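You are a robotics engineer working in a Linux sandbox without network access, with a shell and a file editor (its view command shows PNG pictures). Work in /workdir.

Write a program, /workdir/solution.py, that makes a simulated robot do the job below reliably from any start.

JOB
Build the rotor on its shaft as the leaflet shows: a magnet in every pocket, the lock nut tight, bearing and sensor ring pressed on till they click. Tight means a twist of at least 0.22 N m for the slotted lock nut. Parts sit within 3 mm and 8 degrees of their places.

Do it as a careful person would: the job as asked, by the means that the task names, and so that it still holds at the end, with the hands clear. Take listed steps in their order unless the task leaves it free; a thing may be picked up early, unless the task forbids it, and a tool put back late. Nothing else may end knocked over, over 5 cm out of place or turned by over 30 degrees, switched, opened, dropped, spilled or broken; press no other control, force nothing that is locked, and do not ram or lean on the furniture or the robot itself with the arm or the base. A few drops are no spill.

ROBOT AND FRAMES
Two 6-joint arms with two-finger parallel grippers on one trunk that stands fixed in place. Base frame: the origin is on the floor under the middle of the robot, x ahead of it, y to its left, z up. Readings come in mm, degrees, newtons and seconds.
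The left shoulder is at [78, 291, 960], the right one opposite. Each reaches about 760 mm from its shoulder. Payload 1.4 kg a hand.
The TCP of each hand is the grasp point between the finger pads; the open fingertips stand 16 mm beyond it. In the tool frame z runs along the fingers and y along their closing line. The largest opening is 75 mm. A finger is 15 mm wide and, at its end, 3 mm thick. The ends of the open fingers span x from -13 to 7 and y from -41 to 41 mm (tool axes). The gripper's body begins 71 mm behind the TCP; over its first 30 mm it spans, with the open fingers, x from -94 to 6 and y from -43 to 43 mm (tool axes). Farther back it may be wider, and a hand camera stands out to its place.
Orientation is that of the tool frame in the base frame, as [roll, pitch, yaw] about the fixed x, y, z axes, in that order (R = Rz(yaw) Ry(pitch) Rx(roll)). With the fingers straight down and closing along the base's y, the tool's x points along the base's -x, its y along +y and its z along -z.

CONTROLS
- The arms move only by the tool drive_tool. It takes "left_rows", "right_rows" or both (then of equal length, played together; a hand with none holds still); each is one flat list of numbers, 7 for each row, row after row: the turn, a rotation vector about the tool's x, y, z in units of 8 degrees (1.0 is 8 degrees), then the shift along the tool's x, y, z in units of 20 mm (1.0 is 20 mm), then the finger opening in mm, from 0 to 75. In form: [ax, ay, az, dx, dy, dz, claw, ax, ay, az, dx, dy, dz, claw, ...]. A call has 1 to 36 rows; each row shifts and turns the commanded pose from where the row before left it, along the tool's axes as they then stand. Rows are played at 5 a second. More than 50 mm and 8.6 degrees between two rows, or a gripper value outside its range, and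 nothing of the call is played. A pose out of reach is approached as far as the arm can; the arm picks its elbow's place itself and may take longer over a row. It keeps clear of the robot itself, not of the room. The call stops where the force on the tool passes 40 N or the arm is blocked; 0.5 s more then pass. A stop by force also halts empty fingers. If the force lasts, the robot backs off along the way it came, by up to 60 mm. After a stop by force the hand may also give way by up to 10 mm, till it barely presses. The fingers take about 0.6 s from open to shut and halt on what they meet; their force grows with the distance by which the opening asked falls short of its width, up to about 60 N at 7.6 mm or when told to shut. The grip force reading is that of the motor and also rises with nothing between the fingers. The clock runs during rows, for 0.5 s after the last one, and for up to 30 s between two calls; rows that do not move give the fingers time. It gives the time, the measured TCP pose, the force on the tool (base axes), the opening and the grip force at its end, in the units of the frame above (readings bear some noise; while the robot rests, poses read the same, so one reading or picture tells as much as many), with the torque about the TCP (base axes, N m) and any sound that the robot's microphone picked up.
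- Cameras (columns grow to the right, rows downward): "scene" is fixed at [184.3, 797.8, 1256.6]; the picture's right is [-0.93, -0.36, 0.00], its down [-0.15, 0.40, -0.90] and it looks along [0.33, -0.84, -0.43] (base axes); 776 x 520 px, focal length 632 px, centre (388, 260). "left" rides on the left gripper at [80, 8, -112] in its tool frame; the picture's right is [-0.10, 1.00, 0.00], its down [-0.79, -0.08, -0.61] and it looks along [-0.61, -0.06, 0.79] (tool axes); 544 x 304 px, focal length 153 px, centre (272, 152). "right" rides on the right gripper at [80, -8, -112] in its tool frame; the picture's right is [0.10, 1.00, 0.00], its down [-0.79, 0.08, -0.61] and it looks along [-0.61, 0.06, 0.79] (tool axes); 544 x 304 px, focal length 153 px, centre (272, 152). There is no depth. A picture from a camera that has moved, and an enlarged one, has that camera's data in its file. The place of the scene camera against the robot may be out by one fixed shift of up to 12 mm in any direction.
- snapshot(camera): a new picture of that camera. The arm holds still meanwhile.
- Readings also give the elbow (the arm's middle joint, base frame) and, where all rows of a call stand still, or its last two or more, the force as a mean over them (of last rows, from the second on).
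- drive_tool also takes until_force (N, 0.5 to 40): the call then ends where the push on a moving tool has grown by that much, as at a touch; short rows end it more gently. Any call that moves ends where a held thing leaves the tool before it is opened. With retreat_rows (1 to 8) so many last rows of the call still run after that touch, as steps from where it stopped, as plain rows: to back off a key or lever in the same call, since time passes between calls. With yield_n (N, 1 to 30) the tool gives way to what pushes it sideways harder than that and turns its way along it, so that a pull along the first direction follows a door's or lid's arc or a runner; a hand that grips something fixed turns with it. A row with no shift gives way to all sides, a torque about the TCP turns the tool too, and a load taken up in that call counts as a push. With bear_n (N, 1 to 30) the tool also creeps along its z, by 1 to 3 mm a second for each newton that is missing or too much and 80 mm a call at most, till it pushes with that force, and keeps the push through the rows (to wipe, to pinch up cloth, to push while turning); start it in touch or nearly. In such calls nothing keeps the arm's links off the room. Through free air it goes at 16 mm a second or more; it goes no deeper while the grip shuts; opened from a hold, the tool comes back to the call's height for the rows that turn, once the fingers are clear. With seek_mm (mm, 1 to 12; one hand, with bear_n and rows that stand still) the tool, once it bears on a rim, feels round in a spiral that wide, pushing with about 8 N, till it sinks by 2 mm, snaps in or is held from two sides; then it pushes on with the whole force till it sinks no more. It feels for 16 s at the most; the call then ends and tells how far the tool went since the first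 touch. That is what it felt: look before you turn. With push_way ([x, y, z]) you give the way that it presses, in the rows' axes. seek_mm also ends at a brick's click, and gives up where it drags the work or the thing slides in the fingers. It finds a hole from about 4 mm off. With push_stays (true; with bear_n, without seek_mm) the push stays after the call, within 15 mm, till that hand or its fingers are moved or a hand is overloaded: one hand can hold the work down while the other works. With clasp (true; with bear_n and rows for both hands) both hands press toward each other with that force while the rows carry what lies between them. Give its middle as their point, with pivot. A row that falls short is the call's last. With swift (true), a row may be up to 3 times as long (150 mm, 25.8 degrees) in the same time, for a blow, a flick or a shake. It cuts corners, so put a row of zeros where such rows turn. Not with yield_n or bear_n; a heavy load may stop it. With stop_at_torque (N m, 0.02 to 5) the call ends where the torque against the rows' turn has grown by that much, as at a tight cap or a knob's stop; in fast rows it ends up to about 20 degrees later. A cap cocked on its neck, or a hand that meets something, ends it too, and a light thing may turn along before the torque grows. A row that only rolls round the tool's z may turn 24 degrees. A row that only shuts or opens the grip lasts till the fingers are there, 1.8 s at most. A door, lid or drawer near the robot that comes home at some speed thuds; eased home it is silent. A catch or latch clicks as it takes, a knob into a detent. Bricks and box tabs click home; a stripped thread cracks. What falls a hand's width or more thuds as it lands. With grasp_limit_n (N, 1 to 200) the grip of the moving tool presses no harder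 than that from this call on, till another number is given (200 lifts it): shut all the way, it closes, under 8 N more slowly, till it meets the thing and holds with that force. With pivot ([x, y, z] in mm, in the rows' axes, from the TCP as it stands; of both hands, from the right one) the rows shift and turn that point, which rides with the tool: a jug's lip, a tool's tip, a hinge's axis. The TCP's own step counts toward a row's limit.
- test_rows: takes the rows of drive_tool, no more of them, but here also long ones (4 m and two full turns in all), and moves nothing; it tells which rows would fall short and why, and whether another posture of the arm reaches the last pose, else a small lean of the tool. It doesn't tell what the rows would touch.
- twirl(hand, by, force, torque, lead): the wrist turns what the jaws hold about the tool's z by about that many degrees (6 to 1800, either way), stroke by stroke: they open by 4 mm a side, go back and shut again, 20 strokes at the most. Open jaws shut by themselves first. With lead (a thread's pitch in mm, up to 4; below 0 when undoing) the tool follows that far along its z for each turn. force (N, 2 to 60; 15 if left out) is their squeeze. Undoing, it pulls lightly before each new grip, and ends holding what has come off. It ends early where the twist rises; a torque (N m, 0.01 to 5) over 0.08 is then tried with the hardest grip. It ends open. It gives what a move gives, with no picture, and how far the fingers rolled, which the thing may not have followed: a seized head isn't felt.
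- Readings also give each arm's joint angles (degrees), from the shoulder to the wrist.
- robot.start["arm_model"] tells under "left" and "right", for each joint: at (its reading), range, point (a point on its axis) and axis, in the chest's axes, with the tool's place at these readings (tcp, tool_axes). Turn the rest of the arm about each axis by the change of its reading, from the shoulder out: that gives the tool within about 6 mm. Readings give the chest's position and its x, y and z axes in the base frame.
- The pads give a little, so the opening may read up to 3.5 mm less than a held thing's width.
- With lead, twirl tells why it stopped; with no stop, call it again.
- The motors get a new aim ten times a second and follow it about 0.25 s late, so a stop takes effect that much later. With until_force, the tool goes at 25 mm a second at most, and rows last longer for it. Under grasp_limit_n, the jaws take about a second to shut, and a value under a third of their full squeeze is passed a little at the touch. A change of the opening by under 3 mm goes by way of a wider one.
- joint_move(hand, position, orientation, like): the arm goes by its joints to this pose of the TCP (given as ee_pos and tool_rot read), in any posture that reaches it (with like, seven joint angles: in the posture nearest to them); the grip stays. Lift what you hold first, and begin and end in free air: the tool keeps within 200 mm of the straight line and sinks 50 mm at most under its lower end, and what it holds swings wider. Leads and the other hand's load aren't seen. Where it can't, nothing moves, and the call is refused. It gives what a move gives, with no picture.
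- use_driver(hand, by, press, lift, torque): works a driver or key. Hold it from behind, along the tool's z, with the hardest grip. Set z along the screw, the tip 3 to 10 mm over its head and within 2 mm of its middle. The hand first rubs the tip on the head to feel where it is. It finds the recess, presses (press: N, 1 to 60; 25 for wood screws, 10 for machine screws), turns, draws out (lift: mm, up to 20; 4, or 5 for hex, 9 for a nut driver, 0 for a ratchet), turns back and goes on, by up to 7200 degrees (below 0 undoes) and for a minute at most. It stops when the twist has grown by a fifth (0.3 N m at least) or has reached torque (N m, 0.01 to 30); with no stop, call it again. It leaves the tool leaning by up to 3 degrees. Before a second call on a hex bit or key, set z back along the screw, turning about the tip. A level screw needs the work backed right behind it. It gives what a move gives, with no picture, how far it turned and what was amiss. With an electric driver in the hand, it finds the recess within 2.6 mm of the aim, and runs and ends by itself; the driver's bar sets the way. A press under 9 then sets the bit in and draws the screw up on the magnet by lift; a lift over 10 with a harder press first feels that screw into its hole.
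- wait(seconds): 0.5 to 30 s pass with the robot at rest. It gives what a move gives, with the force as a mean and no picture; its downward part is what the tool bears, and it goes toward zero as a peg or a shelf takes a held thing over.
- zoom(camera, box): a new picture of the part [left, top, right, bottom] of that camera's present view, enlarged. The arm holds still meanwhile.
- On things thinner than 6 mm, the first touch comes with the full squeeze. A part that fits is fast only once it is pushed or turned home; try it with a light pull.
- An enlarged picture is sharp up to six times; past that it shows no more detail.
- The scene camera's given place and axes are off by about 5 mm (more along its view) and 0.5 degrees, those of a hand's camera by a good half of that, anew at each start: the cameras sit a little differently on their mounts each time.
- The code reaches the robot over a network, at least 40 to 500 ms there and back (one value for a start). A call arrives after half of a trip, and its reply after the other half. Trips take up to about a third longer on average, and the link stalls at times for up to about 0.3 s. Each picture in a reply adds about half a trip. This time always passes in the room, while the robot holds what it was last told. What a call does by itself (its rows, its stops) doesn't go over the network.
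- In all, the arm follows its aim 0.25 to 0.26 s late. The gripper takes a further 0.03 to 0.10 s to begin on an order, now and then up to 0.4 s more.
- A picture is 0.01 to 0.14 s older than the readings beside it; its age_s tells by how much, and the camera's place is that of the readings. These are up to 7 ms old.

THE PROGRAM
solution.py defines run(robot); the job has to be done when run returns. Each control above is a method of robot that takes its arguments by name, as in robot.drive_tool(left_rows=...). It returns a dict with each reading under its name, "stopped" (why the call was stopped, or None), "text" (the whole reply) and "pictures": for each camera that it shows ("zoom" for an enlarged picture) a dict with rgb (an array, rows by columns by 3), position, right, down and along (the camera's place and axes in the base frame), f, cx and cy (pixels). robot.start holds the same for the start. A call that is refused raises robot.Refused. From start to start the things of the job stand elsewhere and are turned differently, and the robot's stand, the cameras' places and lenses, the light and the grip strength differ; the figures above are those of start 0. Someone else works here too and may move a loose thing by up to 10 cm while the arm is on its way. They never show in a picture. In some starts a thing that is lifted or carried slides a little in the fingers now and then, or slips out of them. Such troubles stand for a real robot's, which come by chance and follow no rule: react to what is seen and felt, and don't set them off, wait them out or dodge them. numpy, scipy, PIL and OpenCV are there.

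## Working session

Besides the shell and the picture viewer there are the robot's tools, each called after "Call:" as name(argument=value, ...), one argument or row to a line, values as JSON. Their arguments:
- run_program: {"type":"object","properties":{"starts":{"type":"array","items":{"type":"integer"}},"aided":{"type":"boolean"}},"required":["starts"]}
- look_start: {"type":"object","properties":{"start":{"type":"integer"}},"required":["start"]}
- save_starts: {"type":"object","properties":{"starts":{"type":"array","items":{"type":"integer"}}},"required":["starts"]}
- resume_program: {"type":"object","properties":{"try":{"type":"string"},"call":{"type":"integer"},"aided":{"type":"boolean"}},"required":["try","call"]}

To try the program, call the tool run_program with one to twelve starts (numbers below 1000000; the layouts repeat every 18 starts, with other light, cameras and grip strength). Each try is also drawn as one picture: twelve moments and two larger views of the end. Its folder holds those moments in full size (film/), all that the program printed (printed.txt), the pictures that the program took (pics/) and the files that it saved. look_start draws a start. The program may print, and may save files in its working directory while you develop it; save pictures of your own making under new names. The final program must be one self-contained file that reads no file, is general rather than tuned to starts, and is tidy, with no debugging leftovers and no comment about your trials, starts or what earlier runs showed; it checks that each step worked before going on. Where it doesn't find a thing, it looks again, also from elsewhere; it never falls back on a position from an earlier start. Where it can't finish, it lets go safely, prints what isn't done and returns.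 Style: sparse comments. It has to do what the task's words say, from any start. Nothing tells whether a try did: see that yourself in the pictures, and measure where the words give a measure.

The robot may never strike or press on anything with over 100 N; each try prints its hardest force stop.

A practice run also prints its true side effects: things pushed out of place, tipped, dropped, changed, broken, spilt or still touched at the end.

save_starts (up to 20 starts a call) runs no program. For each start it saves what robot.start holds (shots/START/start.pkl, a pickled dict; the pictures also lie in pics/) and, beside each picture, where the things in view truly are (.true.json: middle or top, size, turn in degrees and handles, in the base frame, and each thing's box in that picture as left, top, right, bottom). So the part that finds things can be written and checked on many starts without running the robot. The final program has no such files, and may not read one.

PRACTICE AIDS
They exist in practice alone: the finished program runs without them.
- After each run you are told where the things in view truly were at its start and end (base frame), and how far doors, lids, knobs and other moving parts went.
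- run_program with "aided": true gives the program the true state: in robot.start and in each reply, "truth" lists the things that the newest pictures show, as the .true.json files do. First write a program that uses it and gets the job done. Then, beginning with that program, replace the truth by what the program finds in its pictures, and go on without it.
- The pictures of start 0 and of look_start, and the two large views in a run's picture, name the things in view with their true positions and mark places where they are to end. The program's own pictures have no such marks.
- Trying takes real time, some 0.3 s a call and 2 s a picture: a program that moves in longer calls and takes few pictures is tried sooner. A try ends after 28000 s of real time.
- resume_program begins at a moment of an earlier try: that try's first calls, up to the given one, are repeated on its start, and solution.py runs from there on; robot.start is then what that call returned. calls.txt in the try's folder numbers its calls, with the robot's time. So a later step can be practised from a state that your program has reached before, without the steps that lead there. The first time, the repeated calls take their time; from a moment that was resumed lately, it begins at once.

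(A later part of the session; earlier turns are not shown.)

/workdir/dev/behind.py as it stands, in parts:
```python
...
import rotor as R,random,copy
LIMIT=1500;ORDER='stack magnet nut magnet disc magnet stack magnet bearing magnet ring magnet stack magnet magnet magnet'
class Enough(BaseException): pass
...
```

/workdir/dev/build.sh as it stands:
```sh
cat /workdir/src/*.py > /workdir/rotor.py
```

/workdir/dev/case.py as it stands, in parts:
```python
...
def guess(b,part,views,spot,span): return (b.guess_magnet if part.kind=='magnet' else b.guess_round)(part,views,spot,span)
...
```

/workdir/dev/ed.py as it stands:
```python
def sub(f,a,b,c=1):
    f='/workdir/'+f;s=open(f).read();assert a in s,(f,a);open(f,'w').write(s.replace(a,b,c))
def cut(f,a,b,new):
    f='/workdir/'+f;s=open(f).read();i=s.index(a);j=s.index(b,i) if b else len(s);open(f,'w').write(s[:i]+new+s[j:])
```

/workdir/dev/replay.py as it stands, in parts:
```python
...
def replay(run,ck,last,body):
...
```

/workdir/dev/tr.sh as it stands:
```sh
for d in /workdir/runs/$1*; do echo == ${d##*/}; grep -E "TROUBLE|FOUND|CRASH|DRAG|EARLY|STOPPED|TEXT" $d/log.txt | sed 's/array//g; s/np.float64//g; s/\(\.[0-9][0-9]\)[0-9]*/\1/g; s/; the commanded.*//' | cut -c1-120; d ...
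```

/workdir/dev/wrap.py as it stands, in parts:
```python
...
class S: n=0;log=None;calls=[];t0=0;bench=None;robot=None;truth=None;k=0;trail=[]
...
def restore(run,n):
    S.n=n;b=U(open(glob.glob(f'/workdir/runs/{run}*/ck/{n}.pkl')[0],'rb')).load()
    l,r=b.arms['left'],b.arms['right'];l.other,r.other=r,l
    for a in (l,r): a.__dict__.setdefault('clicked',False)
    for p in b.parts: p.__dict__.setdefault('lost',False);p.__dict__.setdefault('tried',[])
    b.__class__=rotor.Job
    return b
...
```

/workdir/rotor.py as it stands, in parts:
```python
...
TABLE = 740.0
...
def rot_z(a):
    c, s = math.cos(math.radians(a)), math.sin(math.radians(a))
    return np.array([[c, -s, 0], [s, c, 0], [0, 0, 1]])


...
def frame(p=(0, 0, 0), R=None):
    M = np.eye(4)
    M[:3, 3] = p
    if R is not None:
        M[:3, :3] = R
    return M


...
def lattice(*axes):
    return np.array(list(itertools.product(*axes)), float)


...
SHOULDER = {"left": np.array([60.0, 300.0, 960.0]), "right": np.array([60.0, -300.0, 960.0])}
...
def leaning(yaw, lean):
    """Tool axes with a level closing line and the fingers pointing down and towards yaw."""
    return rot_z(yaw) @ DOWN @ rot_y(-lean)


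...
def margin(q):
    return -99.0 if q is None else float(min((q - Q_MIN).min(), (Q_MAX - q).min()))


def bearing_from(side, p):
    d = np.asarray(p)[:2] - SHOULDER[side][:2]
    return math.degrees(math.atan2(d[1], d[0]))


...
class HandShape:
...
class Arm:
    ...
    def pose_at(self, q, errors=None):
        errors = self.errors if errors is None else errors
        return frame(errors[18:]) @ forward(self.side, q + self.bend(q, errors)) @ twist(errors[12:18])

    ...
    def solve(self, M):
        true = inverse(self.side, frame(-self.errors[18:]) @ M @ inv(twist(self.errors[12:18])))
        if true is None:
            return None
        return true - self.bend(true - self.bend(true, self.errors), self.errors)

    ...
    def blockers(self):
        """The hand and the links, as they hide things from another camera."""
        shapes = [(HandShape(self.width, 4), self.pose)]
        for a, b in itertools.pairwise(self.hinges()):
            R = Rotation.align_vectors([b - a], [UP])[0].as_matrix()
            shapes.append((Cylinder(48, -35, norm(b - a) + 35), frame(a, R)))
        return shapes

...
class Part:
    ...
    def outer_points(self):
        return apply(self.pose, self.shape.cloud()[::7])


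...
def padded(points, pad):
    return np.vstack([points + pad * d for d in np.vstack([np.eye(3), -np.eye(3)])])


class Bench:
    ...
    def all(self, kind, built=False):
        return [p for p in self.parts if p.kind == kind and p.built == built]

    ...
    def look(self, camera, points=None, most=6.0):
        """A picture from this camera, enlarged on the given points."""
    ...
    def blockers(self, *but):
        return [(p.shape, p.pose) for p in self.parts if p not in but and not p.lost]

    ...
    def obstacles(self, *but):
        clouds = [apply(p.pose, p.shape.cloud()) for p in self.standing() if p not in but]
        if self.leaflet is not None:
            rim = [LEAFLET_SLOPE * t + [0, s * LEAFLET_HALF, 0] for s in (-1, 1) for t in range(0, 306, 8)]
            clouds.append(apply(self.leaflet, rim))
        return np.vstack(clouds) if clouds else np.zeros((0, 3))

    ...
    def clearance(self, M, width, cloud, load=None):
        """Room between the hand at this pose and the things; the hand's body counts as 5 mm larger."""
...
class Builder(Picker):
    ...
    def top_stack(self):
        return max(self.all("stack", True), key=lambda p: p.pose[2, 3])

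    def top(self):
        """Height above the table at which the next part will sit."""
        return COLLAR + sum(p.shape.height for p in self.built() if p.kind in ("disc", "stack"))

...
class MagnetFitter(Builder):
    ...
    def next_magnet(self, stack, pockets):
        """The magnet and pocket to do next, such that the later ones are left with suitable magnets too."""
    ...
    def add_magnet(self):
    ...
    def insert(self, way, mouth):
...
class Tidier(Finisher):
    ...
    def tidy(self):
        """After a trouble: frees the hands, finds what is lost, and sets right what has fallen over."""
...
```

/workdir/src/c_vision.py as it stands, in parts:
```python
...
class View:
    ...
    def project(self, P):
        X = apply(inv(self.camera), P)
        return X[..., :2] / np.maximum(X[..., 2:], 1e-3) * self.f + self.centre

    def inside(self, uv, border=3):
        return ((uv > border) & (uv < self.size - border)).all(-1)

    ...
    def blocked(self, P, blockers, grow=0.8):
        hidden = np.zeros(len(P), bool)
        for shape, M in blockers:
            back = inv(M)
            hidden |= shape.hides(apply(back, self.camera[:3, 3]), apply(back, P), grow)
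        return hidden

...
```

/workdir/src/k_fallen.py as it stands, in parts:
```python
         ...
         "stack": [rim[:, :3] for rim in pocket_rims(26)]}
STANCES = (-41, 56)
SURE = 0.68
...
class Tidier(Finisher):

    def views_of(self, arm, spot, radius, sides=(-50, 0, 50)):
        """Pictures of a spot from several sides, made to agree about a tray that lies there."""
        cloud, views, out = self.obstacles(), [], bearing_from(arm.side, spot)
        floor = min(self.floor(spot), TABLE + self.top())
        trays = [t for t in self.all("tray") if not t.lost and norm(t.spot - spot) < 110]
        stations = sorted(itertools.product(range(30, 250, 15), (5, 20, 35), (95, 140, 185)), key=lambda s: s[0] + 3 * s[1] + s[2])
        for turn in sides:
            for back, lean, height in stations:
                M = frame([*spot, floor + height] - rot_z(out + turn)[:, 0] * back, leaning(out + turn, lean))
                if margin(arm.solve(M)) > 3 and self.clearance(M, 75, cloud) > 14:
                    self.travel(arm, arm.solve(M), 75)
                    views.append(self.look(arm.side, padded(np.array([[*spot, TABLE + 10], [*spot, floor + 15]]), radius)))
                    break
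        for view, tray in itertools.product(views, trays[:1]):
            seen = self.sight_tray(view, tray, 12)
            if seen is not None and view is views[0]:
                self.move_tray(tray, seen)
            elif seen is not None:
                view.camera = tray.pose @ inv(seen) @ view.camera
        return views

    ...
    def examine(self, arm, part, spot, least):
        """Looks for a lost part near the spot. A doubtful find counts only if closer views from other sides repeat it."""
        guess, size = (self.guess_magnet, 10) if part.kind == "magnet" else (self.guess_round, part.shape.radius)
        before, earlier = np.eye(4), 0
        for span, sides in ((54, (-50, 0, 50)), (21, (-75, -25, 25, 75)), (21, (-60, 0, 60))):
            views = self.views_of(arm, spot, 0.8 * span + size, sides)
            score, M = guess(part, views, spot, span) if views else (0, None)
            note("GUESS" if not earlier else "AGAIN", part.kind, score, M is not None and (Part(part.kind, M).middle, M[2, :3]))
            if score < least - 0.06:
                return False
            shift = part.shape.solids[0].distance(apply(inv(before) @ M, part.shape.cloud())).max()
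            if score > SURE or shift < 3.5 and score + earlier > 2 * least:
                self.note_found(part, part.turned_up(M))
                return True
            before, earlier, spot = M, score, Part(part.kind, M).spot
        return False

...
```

```bash
cd /workdir; cat > dev/vis.py <<'E'
import sys;sys.path.insert(0,'/workdir/dev')
from replay import *
S.robot=None
for run,ck,p in (('056_start194',126,(571,142,766)),('056_start197',337,(561,-71,766)),('056_start198',158,(524,102,766))):
    b=restore(run,ck);p=np.array(p,float);cloud=b.obstacles();print(run,b.fixture.spot)
    floor=min(b.floor(p[:2]),TABLE+b.top())
    stations = sorted(itertools.product(range(-60, 250, 15), (5, 20, 35), (95, 140, 185)), key=lambda s: abs(s[0]-30) + 3 * s[1] + s[2])
    for arm in b.arms.values():
        out=bearing_from(arm.side,p)
        for turn in range(-100,101,25):
            first=None;got=None
            for back,lean,height in stations:
                M=frame([*p[:2],floor+height]-rot_z(out+turn)[:,0]*back,leaning(out+turn,lean))
                if margin(arm.solve(M))>3 and b.clearance(M,75,cloud)>14:
                    eye=b.lens[arm.side];eye.camera=M@arm.mount
                    P=p+lattice((-4,4),(-4,4),(-8,0,8))
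                    vis=(eye.inside(eye.project(P))&~eye.blocked(P,b.blockers()+[(HandShape(75),M)],0)).mean()
                    first=first or (back,lean,height,round(vis,2))
                    if vis>.7:
                        d=p-eye.camera[:3,3];got=(back,lean,height,round(vis,2),'az %.0f el %.0f d %.0f'%(math.degrees(math.atan2(d[1],d[0])),math.degrees(math.asin(-d[2]/norm(d))),norm(d)));break
            print(' ',arm.side,turn,first,got)
E
python3 dev/vis.py 2>&1 | sed 's/np.float64//g' | tail -60; grep -n "def blocked" -A12 src/c_vision.py; grep -n "def inside" -A4 src/c_vision.py
```

```text
056_start194 [530.52 150.14]
  left -100 None None
  left -75 None None
  left -50 (105, 5, 95, (1.0)) (105, 5, 95, (1.0), 'az -69 el 44 d 265')
  left -25 (75, 5, 140, (0.0)) None
  left 0 (-15, 20, 95, (0.0)) None
  left 25 (30, 20, 140, (0.0)) None
  left 50 (105, 5, 95, (0.33)) (120, 35, 95, (0.83), 'az 31 el 27 d 275')
  left 75 None None
  left 100 None None
  right -100 None None
  right -75 None None
  right -50 (240, 35, 95, (0.0)) None
  right -25 (90, 35, 95, (0.08)) None
  right 0 (75, 35, 95, (1.0)) (75, 35, 95, (1.0), 'az 43 el 32 d 248')
  right 25 (60, 35, 95, (1.0)) (60, 35, 95, (1.0), 'az 68 el 34 d 235')
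  right 50 (210, 35, 95, (1.0)) (210, 35, 95, (1.0), 'az 92 el 21 d 370')
  right 75 None None
  right 100 None None
056_start197 [530.63 -51.14]
  left -100 None None
  left -75 None None
  left -50 (135, 35, 95, (1.0)) (135, 35, 95, (1.0), 'az -88 el 26 d 298')
  left -25 (105, 20, 95, (0.0)) None
  left 0 (90, 20, 95, (0.0)) None
  left 25 (90, 20, 95, (0.0)) None
  left 50 (105, 35, 95, (0.58)) (180, 35, 95, (0.75), 'az 12 el 22 d 339')
  left 75 None None
  left 100 None None
  right -100 None None
  right -75 None None
  right -50 (120, 5, 95, (0.0)) None
  right -25 (105, 5, 95, (0.0)) None
  right 0 (105, 5, 95, (0.83)) (105, 5, 95, (0.83), 'az 27 el 43 d 269')
  right 25 (90, 5, 95, (1.0)) (90, 5, 95, (1.0), 'az 52 el 46 d 259')
  right 50 (45, 20, 95, (1.0)) (45, 20, 95, (1.0), 'az 77 el 45 d 224')
  right 75 None None
  right 100 None None
056_start198 [479.92  99.87]
  left -100 (60, 5, 95, (1.0)) (60, 5, 95, (1.0), 'az -125 el 52 d 232')
  left -75 (75, 5, 95, (1.0)) (75, 5, 95, (1.0), 'az -100 el 49 d 241')
  left -50 (90, 5, 95, (1.0)) (90, 5, 95, (1.0), 'az -75 el 46 d 251')
  left -25 (105, 5, 95, (1.0)) (105, 5, 95, (1.0), 'az -50 el 44 d 262')
  left 0 (-15, 20, 95, (0.0)) None
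  left 25 (30, 5, 140, (0.0)) None
  left 50 (-15, 20, 95, (0.0)) None
  left 75 (105, 5, 95, (0.75)) (105, 5, 95, (0.75), 'az 50 el 44 d 262')
  left 100 (-45, 5, 95, (1.0)) (-45, 5, 95, (1.0), 'az 68 el 78 d 185')
  right -100 None None
  right -75 None None
  right -50 (90, 35, 95, (0.0)) None
  right -25 (90, 20, 95, (0.0)) None
  right 0 (90, 20, 95, (0.42)) (30, 35, 185, (0.75), 'az 44 el 54 d 274')
  right 25 (75, 20, 95, (1.0)) (75, 20, 95, (1.0), 'az 69 el 41 d 250')
  right 50 (75, 35, 95, (1.0)) (75, 35, 95, (1.0), 'az 94 el 33 d 244')
  right 75 None None
  right 100 None None
28:    def blocked(self, P, blockers, grow=0.8):
29-        hidden = np.zeros(len(P), bool)
30-        for shape, M in blockers:
31-            back = inv(M)
32-            hidden |= shape.hides(apply(back, self.camera[:3, 3]), apply(back, P), grow)
33-        return hidden
34-
35-    def responses(self):
36-        """How strongly each pixel looks like an edge, for eight directions."""
37-        if self._responses is None:
38-            soft = cv2.GaussianBlur(self.rgb, (0, 0), 1.0)
39-            gx, gy = cv2.Sobel(soft, -1, 1, 0) / 8, cv2.Sobel(soft, -1, 0, 1) / 8
40-            xx, xy, yy = (gx * gx).sum(2), (gx * gy).sum(2), (gy * gy).sum(2)
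20:    def inside(self, uv, border=3):
21-        return ((uv > border) & (uv < self.size - border)).all(-1)
22-
23-    def sample(self, image, uv):
24-        grid = (np.atleast_3d(uv) if uv.ndim == 3 else uv[None]).astype(np.float32) - 0.5
```

```bash
cd /workdir; cat > /tmp/e2.py <<'E'
import sys;sys.path.insert(0,'/workdir/dev')
from ed import *
cut('src/k_fallen.py','    def views_of(self, arm, spot, radius, sides=(-50, 0, 50)):','        for view, tray in itertools.product(views, trays[:1]):','''    def station(self, arm, target, floor, turn):
        """Whether this hand, turned so far from straight out, can see the target, and its joint angles for that."""
        cloud, eye, heading = self.obstacles(), self.lens[arm.side], bearing_from(arm.side, target) + turn
        P, blind = target + lattice((-4, 4), (-4, 4), (0, 4)), None
        for back, lean, height in STATIONS:
            M = frame([*target[:2], floor + height] - rot_z(heading)[:, 0] * back, leaning(heading, lean))
            if margin(arm.solve(M)) > 3 and self.clearance(M, 75, cloud) > 14:
                eye.camera = M @ arm.mount
                if eye.blocked(P, self.blockers() + [(HandShape(75), M)], 0).mean() < 0.3:
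                    return True, arm.solve(M)
                blind = arm.solve(M) if blind is None else blind
        return False, blind

    def views_of(self, arm, target, radius, sides):
        """Pictures of a place from several sides, made to agree about a tray that lies there."""
        spot, views = target[:2], []
        floor = min(self.floor(spot), TABLE + self.top())
        trays = [t for t in self.all("tray") if not t.lost and norm(t.spot - spot) < 110]
        stations = [(arm, *self.station(arm, target, floor, turn)) for turn in sides]
        if sum(clear for _, clear, _ in stations) < 3 and norm(spot - self.fixture.spot) < 120:
            others = [(arm.other, *self.station(arm.other, target, floor, turn + 5)) for turn in {*sides, -sides[0] / 2, sides[0] / 2}]
            stations += [station for station in others if station[1]]
        for hand, _, q in stations:
            if q is not None:
                self.travel(hand, q, 75)
                views.append(self.look(hand.side, padded(np.array([[*spot, TABLE + 10], [*spot, floor + 15]]), radius)))
''')
sub('src/k_fallen.py','''STANCES = (-41, 56)''','''STATIONS = sorted(itertools.product(range(30, 250, 15), (5, 20, 35), (95, 140, 185)), key=lambda s: s[0] + 3 * s[1] + s[2])
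STANCES = (-41, 56)''')
sub('src/k_fallen.py','''        before, earlier = np.eye(4), 0
''','''        before, earlier, target = np.eye(4), 0, np.r_[spot, self.floor(spot) + 6]
''')
sub('src/k_fallen.py','''            views = self.views_of(arm, spot, 0.8 * span + size, sides)
            score, M = guess(part, views, spot, span) if views else (0, None)''','''            views = self.views_of(arm, target, 0.8 * span + size, sides)
            score, M = guess(part, views, target[:2], span) if views else (0, None)''')
sub('src/k_fallen.py','''            before, earlier, spot = M, score, Part(part.kind, M).spot''','''            before, earlier, target = M, score, Part(part.kind, M).middle''')
E
python3 /tmp/e2.py; sh dev/build.sh; cat > dev/vis2.py <<'E'
import sys;sys.path.insert(0,'/workdir/dev')
from replay import *
S.robot=None
for run,ck,p in (('056_start194',126,(571,142,766)),('056_start197',337,(561,-71,766)),('056_start198',158,(524,102,766)),('056_start198',158,(580,102,742.3)),('056_start198',158,(519,100,756.3)),('056_start198',158,(400,200,742.3)),('056_start198',158,(480,100,870))):
    b=restore(run,ck);p=np.array(p,float);print(run,p)
    out=[]
    def travel(arm,q,o): 
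        d=p-(arm.pose_at(q)@arm.mount)[:3,3];out.append('%s%.0f'%(arm.side[0],math.degrees(math.atan2(d[1],d[0]))))
    b.travel=travel;b.look=lambda *a:None;b.all=lambda *a:[]
    for arm in sorted(b.arms.values(), key=lambda arm: norm(p[:2] - SHOULDER[arm.side][:2])):
      for sides in ((-50,0,50),(-75,-25,25,75),(-60,0,60)):
        t=time.time();out=[];b.views_of(arm,p,30,sides);print('  ',arm.side,sides,out,'%.1fs'%(time.time()-t))
      break
E
python3 dev/vis2.py
```

```text
056_start194 [571. 142. 766.]
   left (-50, 0, 50) ['l-69', 'l-20', 'l31', 'r48', 'r73'] 0.7s
   left (-75, -25, 25, 75) ['l-43', 'l5', 'r85', 'r73'] 0.9s
   left (-60, 0, 60) ['l-79', 'l-20', 'l41', 'r48', 'r78'] 0.6s
056_start197 [561. -71. 766.]
   right (-50, 0, 50) ['r-23', 'r27', 'r77', 'l-83', 'l17'] 1.0s
   right (-75, -25, 25, 75) ['r2', 'r52'] 1.6s
   right (-60, 0, 60) ['r-33', 'r27', 'r87'] 1.6s
056_start198 [524. 102. 766.]
   left (-50, 0, 50) ['l-75', 'l-25', 'l25', 'r49', 'r98', 'r74'] 1.9s
   left (-75, -25, 25, 75) ['l-100', 'l-50', 'l-1', 'l50'] 0.6s
   left (-60, 0, 60) ['l-86', 'l-25', 'l36', 'r49', 'r79'] 1.4s
056_start198 [580.  102.  742.3]
   left (-50, 0, 50) ['l-73', 'l-23', 'l27'] 0.0s
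   left (-75, -25, 25, 75) ['l-48', 'l2', 'r82', 'r20', 'r71'] 0.4s
   left (-60, 0, 60) ['l-83', 'l-23', 'l37'] 0.1s
056_start198 [519.  100.  756.3]
   left (-50, 0, 50) ['l-76', 'l-27', 'l24', 'r49', 'r98', 'r74'] 1.8s
   left (-75, -25, 25, 75) ['l-101', 'l-50', 'l-2', 'l50'] 0.8s
   left (-60, 0, 60) ['l-86', 'l-27', 'l35', 'r49', 'r79'] 1.7s
056_start198 [400.  200.  742.3]
   left (-50, 0, 50) ['l-69', 'l-19', 'l31'] 0.0s
   left (-75, -25, 25, 75) ['l-94', 'l-44', 'l6', 'l56'] 0.0s
   left (-60, 0, 60) ['l-79', 'l-19', 'l41'] 0.0s
056_start198 [480. 100. 870.]
   left (-50, 0, 50) ['l-78', 'l-28', 'l22'] 2.0s
   left (-75, -25, 25, 75) ['l-103', 'l-53', 'l-3', 'l47'] 1.8s
   left (-60, 0, 60) ['l-88', 'l-28', 'l32'] 2.0s
```

```bash
cd /workdir; python3 - <<'E'
import sys;sys.path.insert(0,'/workdir/dev')
from ed import *
sub('src/k_fallen.py','''floor, turn + 5)) for turn in {*sides, -sides[0] / 2, sides[0] / 2}]''','''floor, turn)) for turn in range(-50, 51, 25)]''')
E
sh dev/build.sh; python3 dev/vis2.py | head -12; grep -v " mv \|filled\|hover\|trim\|touch\|drag \| seen\|CHECKPOINT\| at \[" runs/056_start195/log.txt | cut -c1-140 | awk -F'[][]' '$2>=365' | grep -v "GUESS magnet 0 \|GUESS magnet 0\.[012]" | head -40
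```

```text
056_start194 [571. 142. 766.]
   left (-50, 0, 50) ['l-69', 'l-20', 'l31', 'r43', 'r68', 'r92'] 0.5s
   left (-75, -25, 25, 75) ['l-43', 'l5', 'r43', 'r68', 'r92'] 0.7s
   left (-60, 0, 60) ['l-79', 'l-20', 'l41', 'r43', 'r68', 'r92'] 0.4s
056_start197 [561. -71. 766.]
   right (-50, 0, 50) ['r-23', 'r27', 'r77', 'l-88', 'l12'] 0.8s
   right (-75, -25, 25, 75) ['r2', 'r52', 'l-88', 'l12'] 0.8s
   right (-60, 0, 60) ['r-33', 'r27', 'r87', 'l-88', 'l12'] 0.7s
056_start198 [524. 102. 766.]
   left (-50, 0, 50) ['l-75', 'l-25', 'l25', 'r44', 'r69', 'r94'] 0.9s
   left (-75, -25, 25, 75) ['l-100', 'l-50', 'l-1', 'l50'] 0.3s
   left (-60, 0, 60) ['l-86', 'l-25', 'l36', 'r44', 'r69', 'r94'] 0.9s
[365] width 4.0
[368] ASIDE 1.1199957776131433 [ 405. -300.  740.    0.    0.  -60.] False -35.164031641860724
[375] PLAN magnet 4.442668304506432 right 30 16.6 29.883358935647735 59.809210953064344 False
[384] width 16.0
[404] USED True
[404] STEP drop magnet | real 720
[404] PLAN magnet 5.848600104002238 right 40 16.6 0.04808766821252038 359.80921095306434 False
[411] width 15.8
[415] INJECT magnet [523.   8. 825.] t 0.00
[417] TROUBLE a magnet slipped out of the right hand
[437] GUESS magnet 0.7391279657152338 (array([524.9 ,   6.9 , 763.29]), array([0.01, 0.  , 1.  ]))
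[437] FOUND magnet [524.89   6.98 766.04] [0.01 0.   1.  ]
[437] SHOVE [524.89   6.98 766.04] [ 22.5  -38.97   0.  ] left [-18.59  59.72  74.4   21.48 -33.34  42.05]
[445] TROUBLE a magnet has fallen where no hand can take it
[457] GUESS magnet 0.6595452991612963 (array([519.65,  -0.31, 754.51]), array([-1.  , -0.  ,  0.01]))
[463] AGAIN magnet 0 False
[513] GUESS magnet 0.5309690607497873 (array([518.72,  -2.36, 756.36]), array([-1.,  0., -0.]))
[519] AGAIN magnet 0 False
[530] GUESS magnet 0.6023916777468714 (array([520.07,   0.03, 754.28]), array([-1.  ,  0.  ,  0.02]))
[536] AGAIN magnet 0 False
[545] GUESS magnet 0.6232988337700311 (array([519.05,  -0.46, 755.63]), array([-1.  ,  0.  ,  0.02]))
[551] AGAIN magnet 0 False
[571] GUESS magnet 0.5925434326892245 (array([519.17,   1.81, 758.03]), array([-1.  ,  0.  , -0.01]))
[577] AGAIN magnet 0 False
[713] GUESS magnet 0.6787081608532134 (array([519.95,  -0.22, 754.53]), array([-1.  , -0.  ,  0.01]))
[719] AGAIN magnet 0 False
[754] GUESS magnet 0.3427280045547392 (array([ 422.77, -652.98,  751.6 ]), array([-0.07, -0.  ,  1.  ]))
[766] AGAIN magnet 0 False
[799] GUESS magnet 0.47238860352219886 (array([518.55,   1.48, 758.83]), array([-0.93,  0.16, -0.34]))
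[805] AGAIN magnet 0 False
[816] GUESS magnet 0.6292662814142258 (array([519.8 ,   0.01, 754.62]), array([-1.  ,  0.  , -0.02]))
[822] AGAIN magnet 0 False
[831] GUESS magnet 0.6345700197653344 (array([515.98,  -6.88, 765.59]), array([-0.53,  0.62, -0.58]))
[837] AGAIN magnet 0.23216952316938577 (array([504.19, -24.15, 763.36]), array([-0.,  1.,  0.]))
[857] GUESS magnet 0.554891306806864 (array([516.36,   5.61, 764.44]), array([-0.8 ,  0.4 ,  0.44]))
[863] AGAIN magnet 0 False
[977] HOPELESS a magnet was not found again
```

```bash
cd /workdir; sed -i 's/^LIMIT=1500/LIMIT=800/' dev/behind.py; cp dev/behind.py solution.py
```

```text
(no output)
```

Call:
run_program(
  starts=[194,195,197,198],
  aided=true,
)

```text
start 194: the program ran to its end; ended at 1468 s after 497 calls; force stops 0; side effects: none; picture: runs/057_start194/film.png
truly, at the start (base frame, mm): balance disc middle [403.0, 111.0, 744.0], turned 147.0 degrees; lamination stack middle [458.0, 556.0, 753.0], turned 75.0 degrees; magnet blank middle [479.0, 401.0, 756.0], turned -21.0 degrees; magnet blank middle [462.0, 357.0, 756.0], turned -21.0 degrees; magnet blank middle [445.0, 312.0, 756.0], turned -21.0 degrees; magnet blank middle [524.0, 384.0, 756.0], turned -21.0 degrees; magnet blank middle [507.0, 340.0, 756.0], turned -21.0 degrees; magnet blank middle [490.0, 295.0, 756.0], turned -21.0 degrees; lamination stack middle [335.0, 275.0, 753.0], turned 90.0 degrees; magnet blank middle [401.0, -59.0, 756.0], turned 35.0 degrees; magnet blank middle [429.0, -98.0, 756.0], turned 35.0 degrees; magnet blank middle [456.0, -138.0, 756.0], turned 35.0 degrees; magnet blank middle [441.0, -32.0, 756.0], turned 35.0 degrees; magnet blank middle [468.0, -71.0, 756.0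], turned 35.0 degrees; magnet blank middle [495.0, -110.0, 756.0], turned 35.0 degrees; balance disc middle [590.0, 1.0, 744.0], turned 123.0 degrees
truly, at the end (base frame, mm): balance disc middle [530.0, 150.0, 795.0], turned -90.0 degrees; lamination stack middle [530.0, 150.0, 812.0], turned -90.0 degrees; magnet blank middle [479.0, 401.0, 756.0], turned -21.0 degrees; magnet blank middle [550.0, 136.0, 766.0], turned -35.0 degrees; magnet blank middle [445.0, 312.0, 756.0], turned -21.0 degrees; magnet blank middle [523.0, 385.0, 756.0], turned -21.0 degrees; magnet blank middle [506.0, 340.0, 756.0], turned -21.0 degrees; magnet blank middle [489.0, 295.0, 756.0], turned -21.0 degrees; lamination stack middle [335.0, 275.0, 753.0], turned 90.0 degrees; magnet blank middle [401.0, -59.0, 756.0], turned 35.0 degrees; magnet blank middle [429.0, -98.0, 756.0], turned 35.0 degrees; magnet blank middle [456.0, -138.0, 756.0], turned 35.0 degrees; magnet blank middle [441.0, -32.0, 756.0], turned 35.0 degrees; magnet blank middle [468.0, -71.0, 756.0], turned 35.0 degrees; magnet blank middle [495.0, -110.0, 756.0], turned 35.0 degrees; balance disc middle [590.0, 1.0, 744.0], turned 123.0 degrees
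time

calls 497 real 1207 in calls 585

start 195: the program ran to its end; ended at 965 s after 416 calls; force stops 0; side effects: none; picture: runs/057_start195/film.png
truly, at the start (base frame, mm): balance disc middle [524.0, 172.0, 744.0], turned -15.0 degrees; lamination stack middle [366.0, 22.0, 753.0], turned 175.0 degrees; magnet blank middle [374.0, 302.0, 756.0], turned -15.0 degrees; magnet blank middle [362.0, 256.0, 756.0], turned -15.0 degrees; magnet blank middle [350.0, 209.0, 756.0], turned -15.0 degrees; magnet blank middle [420.0, 290.0, 756.0], turned -15.0 degrees; magnet blank middle [408.0, 244.0, 756.0], turned -15.0 degrees; magnet blank middle [396.0, 197.0, 756.0], turned -15.0 degrees; lamination stack middle [331.0, -61.0, 753.0], turned -15.0 degrees; magnet blank middle [355.0, -135.0, 756.0], turned 1.0 degrees; magnet blank middle [356.0, -183.0, 756.0], turned 1.0 degrees; magnet blank middle [357.0, -231.0, 756.0], turned 1.0 degrees; magnet blank middle [403.0, -134.0, 756.0], turned 1.0 degrees; magnet blank middle [404.0, -182.0, 756.0], turned 1.0 degrees; magnet blank middle [405.0, -230.0, 756.0], turned 1.0 degrees; balance disc middle [489.0, -92.0, 744.0], turned -41.0 degrees
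truly, at the end (base frame, mm): balance disc middle [480.0, 0.0, 795.0], turned -90.0 degrees; lamination stack middle [366.0, 22.0, 753.0], turned 175.0 degrees; magnet blank middle [491.0, -19.0, 813.0], turned -61.0 degrees; magnet blank middle [459.0, 0.0, 813.0], turned 0.0 degrees; magnet blank middle [350.0, 209.0, 756.0], turned -14.0 degrees; magnet blank middle [420.0, 290.0, 756.0], turned -14.0 degrees; magnet blank middle [408.0, 244.0, 756.0], turned -14.0 degrees; magnet blank middle [396.0, 197.0, 756.0], turned -14.0 degrees; lamination stack middle [480.0, 0.0, 812.0], turned -90.0 degrees; magnet blank middle [356.0, -183.0, 756.0], turned 0.0 degrees; magnet blank middle [356.0, -231.0, 756.0], turned 0.0 degrees; magnet blank middle [469.0, 19.0, 813.0], turned 120.0 degrees; magnet blank middle [404.0, -182.0, 756.0], turned 0.0 degrees; magnet blank middle [404.0, -231.0, 756.0], turned 0.0 degrees; balance disc middle [489.0, -92.0, 744.0], turned -41.0 degrees; slotted lock nut middle [292.0, -133.0, 745.0], turned 38.0 degrees
m+ m+ m+
calls 416 real 828 in calls 492

start 197: the program ran to its end; ended at 1312 s after 533 calls; force stops 0; side effects: none; picture: runs/057_start197/film.png
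truly, at the start (base frame, mm): balance disc middle [655.0, 238.0, 744.0], turned 129.0 degrees; lamination stack middle [640.0, -2.0, 753.0], turned 64.0 degrees; magnet blank middle [494.0, 250.0, 756.0], turned 11.0 degrees; magnet blank middle [504.0, 202.0, 756.0], turned 11.0 degrees; magnet blank middle [513.0, 155.0, 756.0], turned 11.0 degrees; magnet blank middle [542.0, 259.0, 756.0], turned 11.0 degrees; magnet blank middle [551.0, 212.0, 756.0], turned 11.0 degrees; magnet blank middle [560.0, 164.0, 756.0], turned 11.0 degrees; lamination stack middle [405.0, -73.0, 753.0], turned 12.0 degrees; magnet blank middle [471.0, -209.0, 756.0], turned 23.0 degrees; magnet blank middle [489.0, -253.0, 756.0], turned 23.0 degrees; magnet blank middle [508.0, -297.0, 756.0], turned 23.0 degrees; magnet blank middle [515.0, -190.0, 756.0], turned 23.0 degrees; magnet blank middle [534.0, -234.0, 756.0], turned 23.0 degrees; magnet blank middle [552.0, -278.0, 756.0], turned 23.0 degrees; balance disc middle [665.0, -131.0, 744.0], turned -101.0 degrees
truly, at the end (base frame, mm): balance disc middle [655.0, 238.0, 744.0], turned 129.0 degrees; lamination stack middle [640.0, -2.0, 753.0], turned 64.0 degrees; magnet blank middle [494.0, 250.0, 756.0], turned 11.0 degrees; magnet blank middle [504.0, 202.0, 756.0], turned 11.0 degrees; magnet blank middle [513.0, 155.0, 756.0], turned 11.0 degrees; magnet blank middle [542.0, 259.0, 756.0], turned 11.0 degrees; magnet blank middle [551.0, 212.0, 756.0], turned 11.0 degrees; magnet blank middle [560.0, 164.0, 756.0], turned 11.0 degrees; lamination stack middle [530.0, -50.0, 812.0], turned -90.0 degrees; magnet blank middle [471.0, -208.0, 756.0], turned 23.0 degrees; magnet blank middle [489.0, -253.0, 756.0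], turned 23.0 degrees; magnet blank middle [508.0, -297.0, 756.0], turned 23.0 degrees; magnet blank middle [515.0, -190.0, 756.0], turned 23.0 degrees; magnet blank middle [519.0, -31.0, 813.0], turned -60.0 degrees; magnet blank middle [509.0, -50.0, 813.0], turned 180.0 degrees; balance disc middle [530.0, -50.0, 795.0], turned -88.0 degrees
m+ m+
calls 533 real 1087 in calls 596

start 198: the program ran to its end; ended at 1005 s after 390 calls; force stops 0; side effects: none; picture: runs/057_start198/film.png
truly, at the start (base frame, mm): balance disc middle [587.0, 90.0, 744.0], turned -92.0 degrees; lamination stack middle [512.0, 292.0, 753.0], turned 83.0 degrees; magnet blank middle [313.0, 284.0, 756.0], turned -18.0 degrees; magnet blank middle [299.0, 238.0, 756.0], turned -18.0 degrees; magnet blank middle [284.0, 192.0, 756.0], turned -18.0 degrees; magnet blank middle [359.0, 269.0, 756.0], turned -18.0 degrees; magnet blank middle [344.0, 224.0, 756.0], turned -18.0 degrees; magnet blank middle [330.0, 178.0, 756.0], turned -18.0 degrees; lamination stack middle [427.0, -228.0, 753.0], turned -92.0 degrees; magnet blank middle [412.0, -28.0, 756.0], turned 7.0 degrees; magnet blank middle [418.0, -75.0, 756.0], turned 7.0 degrees; magnet blank middle [424.0, -123.0, 756.0], turned 7.0 degrees; magnet blank middle [460.0, -22.0, 756.0], turned 7.0 degrees; magnet blank middle [465.0, -69.0, 756.0], turned 7.0 degrees; magnet blank middle [471.0, -117.0, 756.0], turned 7.0 degrees; balance disc middle [301.0, -160.0, 744.0], turned 87.0 degrees
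truly, at the end (base frame, mm): balance disc middle [480.0, 100.0, 795.0], turned -89.0 degrees; lamination stack middle [512.0, 292.0, 753.0], turned 83.0 degrees; magnet blank middle [313.0, 284.0, 756.0], turned -17.0 degrees; magnet blank middle [299.0, 238.0, 756.0], turned -17.0 degrees; magnet blank middle [526.0, 102.0, 766.0], turned -15.0 degrees; magnet blank middle [359.0, 270.0, 756.0], turned -17.0 degrees; magnet blank middle [345.0, 224.0, 756.0], turned -17.0 degrees; magnet blank middle [331.0, 178.0, 756.0], turned -17.0 degrees; lamination stack middle [480.0, 100.0, 812.0], turned -90.0 degrees; magnet blank middle [412.0, -28.0, 756.0], turned 7.0 degrees; magnet blank middle [418.0, -75.0, 756.0], turned 7.0 degrees; magnet blank middle [424.0, -123.0, 756.0], turned 7.0 degrees; magnet blank middle [460.0, -22.0, 756.0], turned 7.0 degrees; magnet blank middle [465.0, -69.0, 756.0], turned 7.0 degrees; magnet blank middle [471.0, -117.0, 756.0], turned 7.0 degrees; balance disc middle [301.0, -160.0, 744.0], turned 87.0 degrees
m-
calls 390 real 923 in calls 438
```

```bash
cd /workdir; for s in 194 197 198; do echo "== $s"; grep -v " mv \|filled\|hover\|trim\|touch\|drag \| seen\|CHECKPOINT\| at \[" runs/057_start$s/log.txt | cut -c1-130 | awk '/INJECT/{p=1} p' | grep -v "GUESS magnet 0 \|GUESS magnet 0\.[012]" | head -36; done
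```

```text
== 194
[119] INJECT magnet [567. 136. 840.] t 0.00
[120] HEARD thud
[121] TROUBLE a magnet slipped out of the left hand
[155] GUESS magnet 0.6211971089305335 (array([568.15, 136.93, 765.61]), array([-0.01, -0.  , -1.  ]))
[174] AGAIN magnet 0.4506799154664335 (array([571.33, 140.2 , 765.71]), array([-0., -0., -1.]))
[196] AGAIN magnet 0.4510760439511302 (array([554.9 , 152.63, 765.95]), array([-0.01, -0.  , -1.  ]))
[213] GUESS magnet 0.5509583961841216 (array([554.1 , 162.38, 762.74]), array([-0.,  1., -0.]))
[229] AGAIN magnet 0.6709430103758018 (array([567.88, 135.87, 766.72]), array([-0.01,  0.  ,  1.  ]))
[242] AGAIN magnet 0.5158981322371581 (array([566.97, 136.26, 765.72]), array([-0.,  0.,  1.]))
[242] FOUND magnet [566.96 136.23 765.97] [-0.  0.  1.]
[242] SHOVE [566.96 136.23 765.97] [-11.28  -4.1    0.  ] right [ 29.7   87.    34.58   2.29  34.9  -67.53]
[254] TROUBLE a magnet has fallen where no hand can take it
[294] GUESS magnet 0.3497806168381434 (array([534.5 , 129.51, 755.28]), array([-1.  ,  0.05,  0.04]))
[311] GUESS magnet 0.3054538177884027 (array([535.86, 125.24, 763.2 ]), array([-0.04,  1.  ,  0.02]))
[380] GUESS magnet 0.4870395915833955 (array([554.54, 139.49, 765.07]), array([-0.,  0.,  1.]))
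[396] AGAIN magnet 0.4427480660740044 (array([547.15, 130.8 , 767.13]), array([-0.,  0., -1.]))
[418] AGAIN magnet 0.5171307009870544 (array([553.38, 138.74, 767.76]), array([-0.01, -0.  ,  1.  ]))
[435] GUESS magnet 0.5010508926622727 (array([554.77, 139.57, 765.47]), array([0., 0., 1.]))
[443] AGAIN magnet 0.18758513024703616 (array([543.73, 127.63, 764.75]), array([-0.01,  0.03,  1.  ]))
[480] GUESS magnet 0.37250797544893854 (array([553.67, 139.09, 765.87]), array([0., 0., 1.]))
[486] AGAIN magnet 0.21490621766396195 (array([544.44, 132.22, 769.08]), array([-0.07,  1.  ,  0.04]))
== 197
[212] INJECT magnet [551. -82. 858.] t 0.00
[213] HEARD thud
[214] TROUBLE a magnet slipped out of the right hand
[242] GUESS magnet 0.5598140494236045 (array([ 545.5 , -115.07,  747.73]), array([-0.8 , -0.01,  0.6 ]))
[256] AGAIN magnet 0.6463005554885479 (array([ 545.59, -114.24,  748.6 ]), array([-0.71,  0.04, -0.7 ]))
[256] FOUND magnet [ 545.59 -114.24  749.67] [-0.71 -0.04  0.7 ]
[256] HOLD 19.224522700940188 right (45, Grip(width=np.float64(16.6), opening=np.float64(30.6), height=np.float64(-11.886796705232
[265] width 15.9
[268] ASIDE 2.000186608746566 [ 405. -105.  740.    0.    0.   30.] True -89.81514383685192
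[276] HOLD 2.0000898970103838 right (50, Grip(width=np.float64(16.6), opening=np.float64(30.6), height=np.float64(-2.5999999999999
[287] width 15.4
[290] ASIDE 1.2017654536870863 [ 405. -285.  740.    0.    0.  -60.] False -39.90841648326108
[297] CHECK magnet  [ 404. -285.  752.] ([403.0, -286.0, 752.0], 180, [740.0, 764.0]) 180s
[297] PLAN magnet 5.6450850113541104 right 40 4.6 389.78959279202957 389.7171125541787 False
[305] width 3.7
[319] USED True
[319] STEP drop magnet | real 602
[319] PLAN magnet 5.747730891389267 right 35 16.6 22.8533077275426 -0.28288744582132175 False
[328] width 15.9
[333] INJECT magnet [559. -71. 845.] t 0.00
[334] HEARD thud
[335] TROUBLE a magnet slipped out of the right hand
[364] GUESS magnet 0.6658981310526068 (array([560.56, -71.31, 765.24]), array([-0., -0., -1.]))
[380] AGAIN magnet 0.6667558697132289 (array([558.7 , -71.92, 766.16]), array([-0., -0.,  1.]))
[380] FOUND magnet [558.75 -71.91 766.16] [-0. -0.  1.]
[380] SHOVE [558.75 -71.91 766.16] [-34.47 -28.93   0.  ] right [ 13.19  68.17  57.41  28.19  34.03 -39.8 ]
[389] TROUBLE a magnet has fallen where no hand can take it
[399] GUESS magnet 0.5680036967988388 (array([525.49, -82.08, 764.62]), array([-0.,  0.,  1.]))
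[408] AGAIN magnet 0.49841922480179296 (array([525.57, -81.65, 765.95]), array([-0.,  0.,  1.]))
[408] FOUND magnet [525.59 -81.7  765.95] [-0.  0.  1.]
[408] SHOVE [525.59 -81.7  765.95] [23.49 -8.55  0.  ] right [ 16.6   47.14  95.63  11.92  19.79 -54.27]
[416] TROUBLE a magnet has fallen where no hand can take it
[437] GUESS magnet 0.7434682306215443 (array([559.42, -94.74, 755.8 ]), array([-1.  , -0.  , -0.01]))
[437] FOUND magnet [559.42 -94.74 756.42] [-1.    0.    0.01]
[437] SHOVE [559.42 -94.74 756.42] [-22.5  -38.97   0.  ] right [13.21 55.58 80.67 19.52 47.25 90.42]
[445] TROUBLE a magnet has fallen where no hand can take it
== 198
[158] INJECT magnet [524. 103. 820.] t 0.00
[160] TROUBLE a magnet slipped out of the right hand
[193] GUESS magnet 0.5949982547346756 (array([524.22, 101.85, 764.89]), array([-0., -0., -1.]))
[207] AGAIN magnet 0.6595774457207851 (array([525.3 , 101.9 , 763.98]), array([0., 0., 1.]))
[207] FOUND magnet [525.29 101.88 765.98] [0. 0. 1.]
[208] CHECK magnet  [525. 102. 766.] ([526.0, 103.0, 766.0], 0, [754.0, 778.0]) 117s
[208] PLAN magnet 16.055044961846427 left 55 4.6 256.65117330965325 330.1857326931398 False
[217] width 0.0
[217] TROUBLE the fingers missed a magnet
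[238] GUESS magnet 0.6198459817957354 (array([524.55, 102.35, 764.04]), array([-0., -0.,  1.]))
[252] AGAIN magnet 0.6148091830177095 (array([524.62, 101.99, 764.07]), array([ 0., -0., -1.]))
[252] FOUND magnet [524.61 101.98 766.07] [0. 0. 1.]
[253] PLAN magnet 20.88863129028264 left 55 4.6 256.70303727965535 330.1857326931398 False
[265] width 0.0
[265] TROUBLE the fingers missed a magnet
[286] GUESS magnet 0.5075555432261667 (array([524.28, 102.23, 763.87]), array([ 0., -0.,  1.]))
[300] AGAIN magnet 0.5943932314416936 (array([524.61, 101.58, 764.09]), array([ 0., -0., -1.]))
[300] FOUND magnet [524.59 101.56 766.09] [0. 0. 1.]
[301] PLAN magnet 23.75666440036276 left 55 4.6 254.69614138115165 330.1857326931398 False
[309] width 0.0
[309] TROUBLE the fingers missed a magnet
[330] GUESS magnet 0.4592789249545576 (array([523.97, 102.29, 763.89]), array([-0.01,  0.  ,  1.  ]))
[344] AGAIN magnet 0.527777534784179 (array([524.82, 101.24, 764.04]), array([-0.01,  0.  ,  1.  ]))
[344] FOUND magnet [524.88 101.2  766.04] [-0.01  0.    1.  ]
[345] PLAN magnet 27.012809425921006 left 55 4.6 255.27025287044134 330.1857326931398 False
[355] width 0.2
[355] TROUBLE the fingers missed a magnet
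[376] GUESS magnet 0.45466448227587036 (array([524.2 , 102.59, 763.35]), array([ 0., -0.,  1.]))
[390] AGAIN magnet 0.46474447654535606 (array([524.82, 101.47, 764.18]), array([-0.01, -0.  , -1.  ]))
[390] FOUND magnet [524.91 101.41 765.93] [-0.01  0.    1.  ]
[390] USED False
```

```bash
cd /workdir; cat > dev/r1.py <<'E'
import sys;sys.path.insert(0,'/workdir/dev')
from replay import *
def body(b):
    R.locate=R.locate
    b.tidy()
    part=[p for p in b.parts if p.finds][0]
    b.look('scene',padded(part.outer_points(),30))
    al=b.all;b.all=lambda kd,built=False: [] if (kd,built)==('stack',False) else [part] if (kd,built)==('magnet',False) else al(kd,built)
    nm=b.next_magnet(b.top_stack(),b.top_stack().empty);del b.all
    b.next_magnet=lambda *a:nm
    b.add_magnet()
b=replay('057_start198',160,217,body)
E
time python3 dev/r1.py; awk -F'[][]' '$2>=208' v/rp/log.txt | cut -c1-190; ls v/rp/fit/*.jpg | tail -4
```

```text
[208] PLAN magnet 16.055044961846427 left 55 4.6 256.65117330965325 330.1857326931398 False
[210]   mv l dq [  23.     7.9   -3.5    1.4  -59.8 -181.3] err [ 0.21  0.49 -2.62  1.38  0.22 -0.69] mm [6.24 1.34 6.62]
[212]   fit magnet 0.60 119 [ 1.37 -4.89  1.05  0.67 -0.66 -3.86]
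[213]   mv l dq [ 0.3  8.1 -6.3  5.   0.5 -6.6] err [-0.12  0.64 -1.38  0.8  -0.21 -0.31] mm [ 1.08 -1.68  0.85]
[214]   fit magnet 0.64 106 [-0.85 -5.19  0.04  1.39 -0.38  1.51]
[215]   mv l dq [ 0.7  1.7 -0.2 -0.7  0.3 -0.6] err [-0.12 -0.21 -0.    0.2   0.    0.02] mm [-0.43 -0.97  1.85]
[216]   mv l dq [ 0.   0.3  0.  -0.4  0.4  0.3] err [ 0.   -0.09  0.35 -0.5  -0.02  0.51] mm [ 0.13 -0.   -0.87]
[217] width 0.0
[217] TROUBLE the fingers missed a magnet
v/rp/fit/168.jpg
v/rp/fit/171.jpg
v/rp/fit/212.jpg
v/rp/fit/214.jpg
real	0m55.108s
user	0m54.764s
sys	0m0.271s
```

```bash
cd /workdir; python3 - <<'E'
import cv2,numpy as np
a=[cv2.imread(f'/workdir/v/rp/fit/{n}.jpg') for n in (212,214)]
cv2.imwrite('/workdir/v/a.png',np.vstack(a))
E
```

```text
(no output)
```

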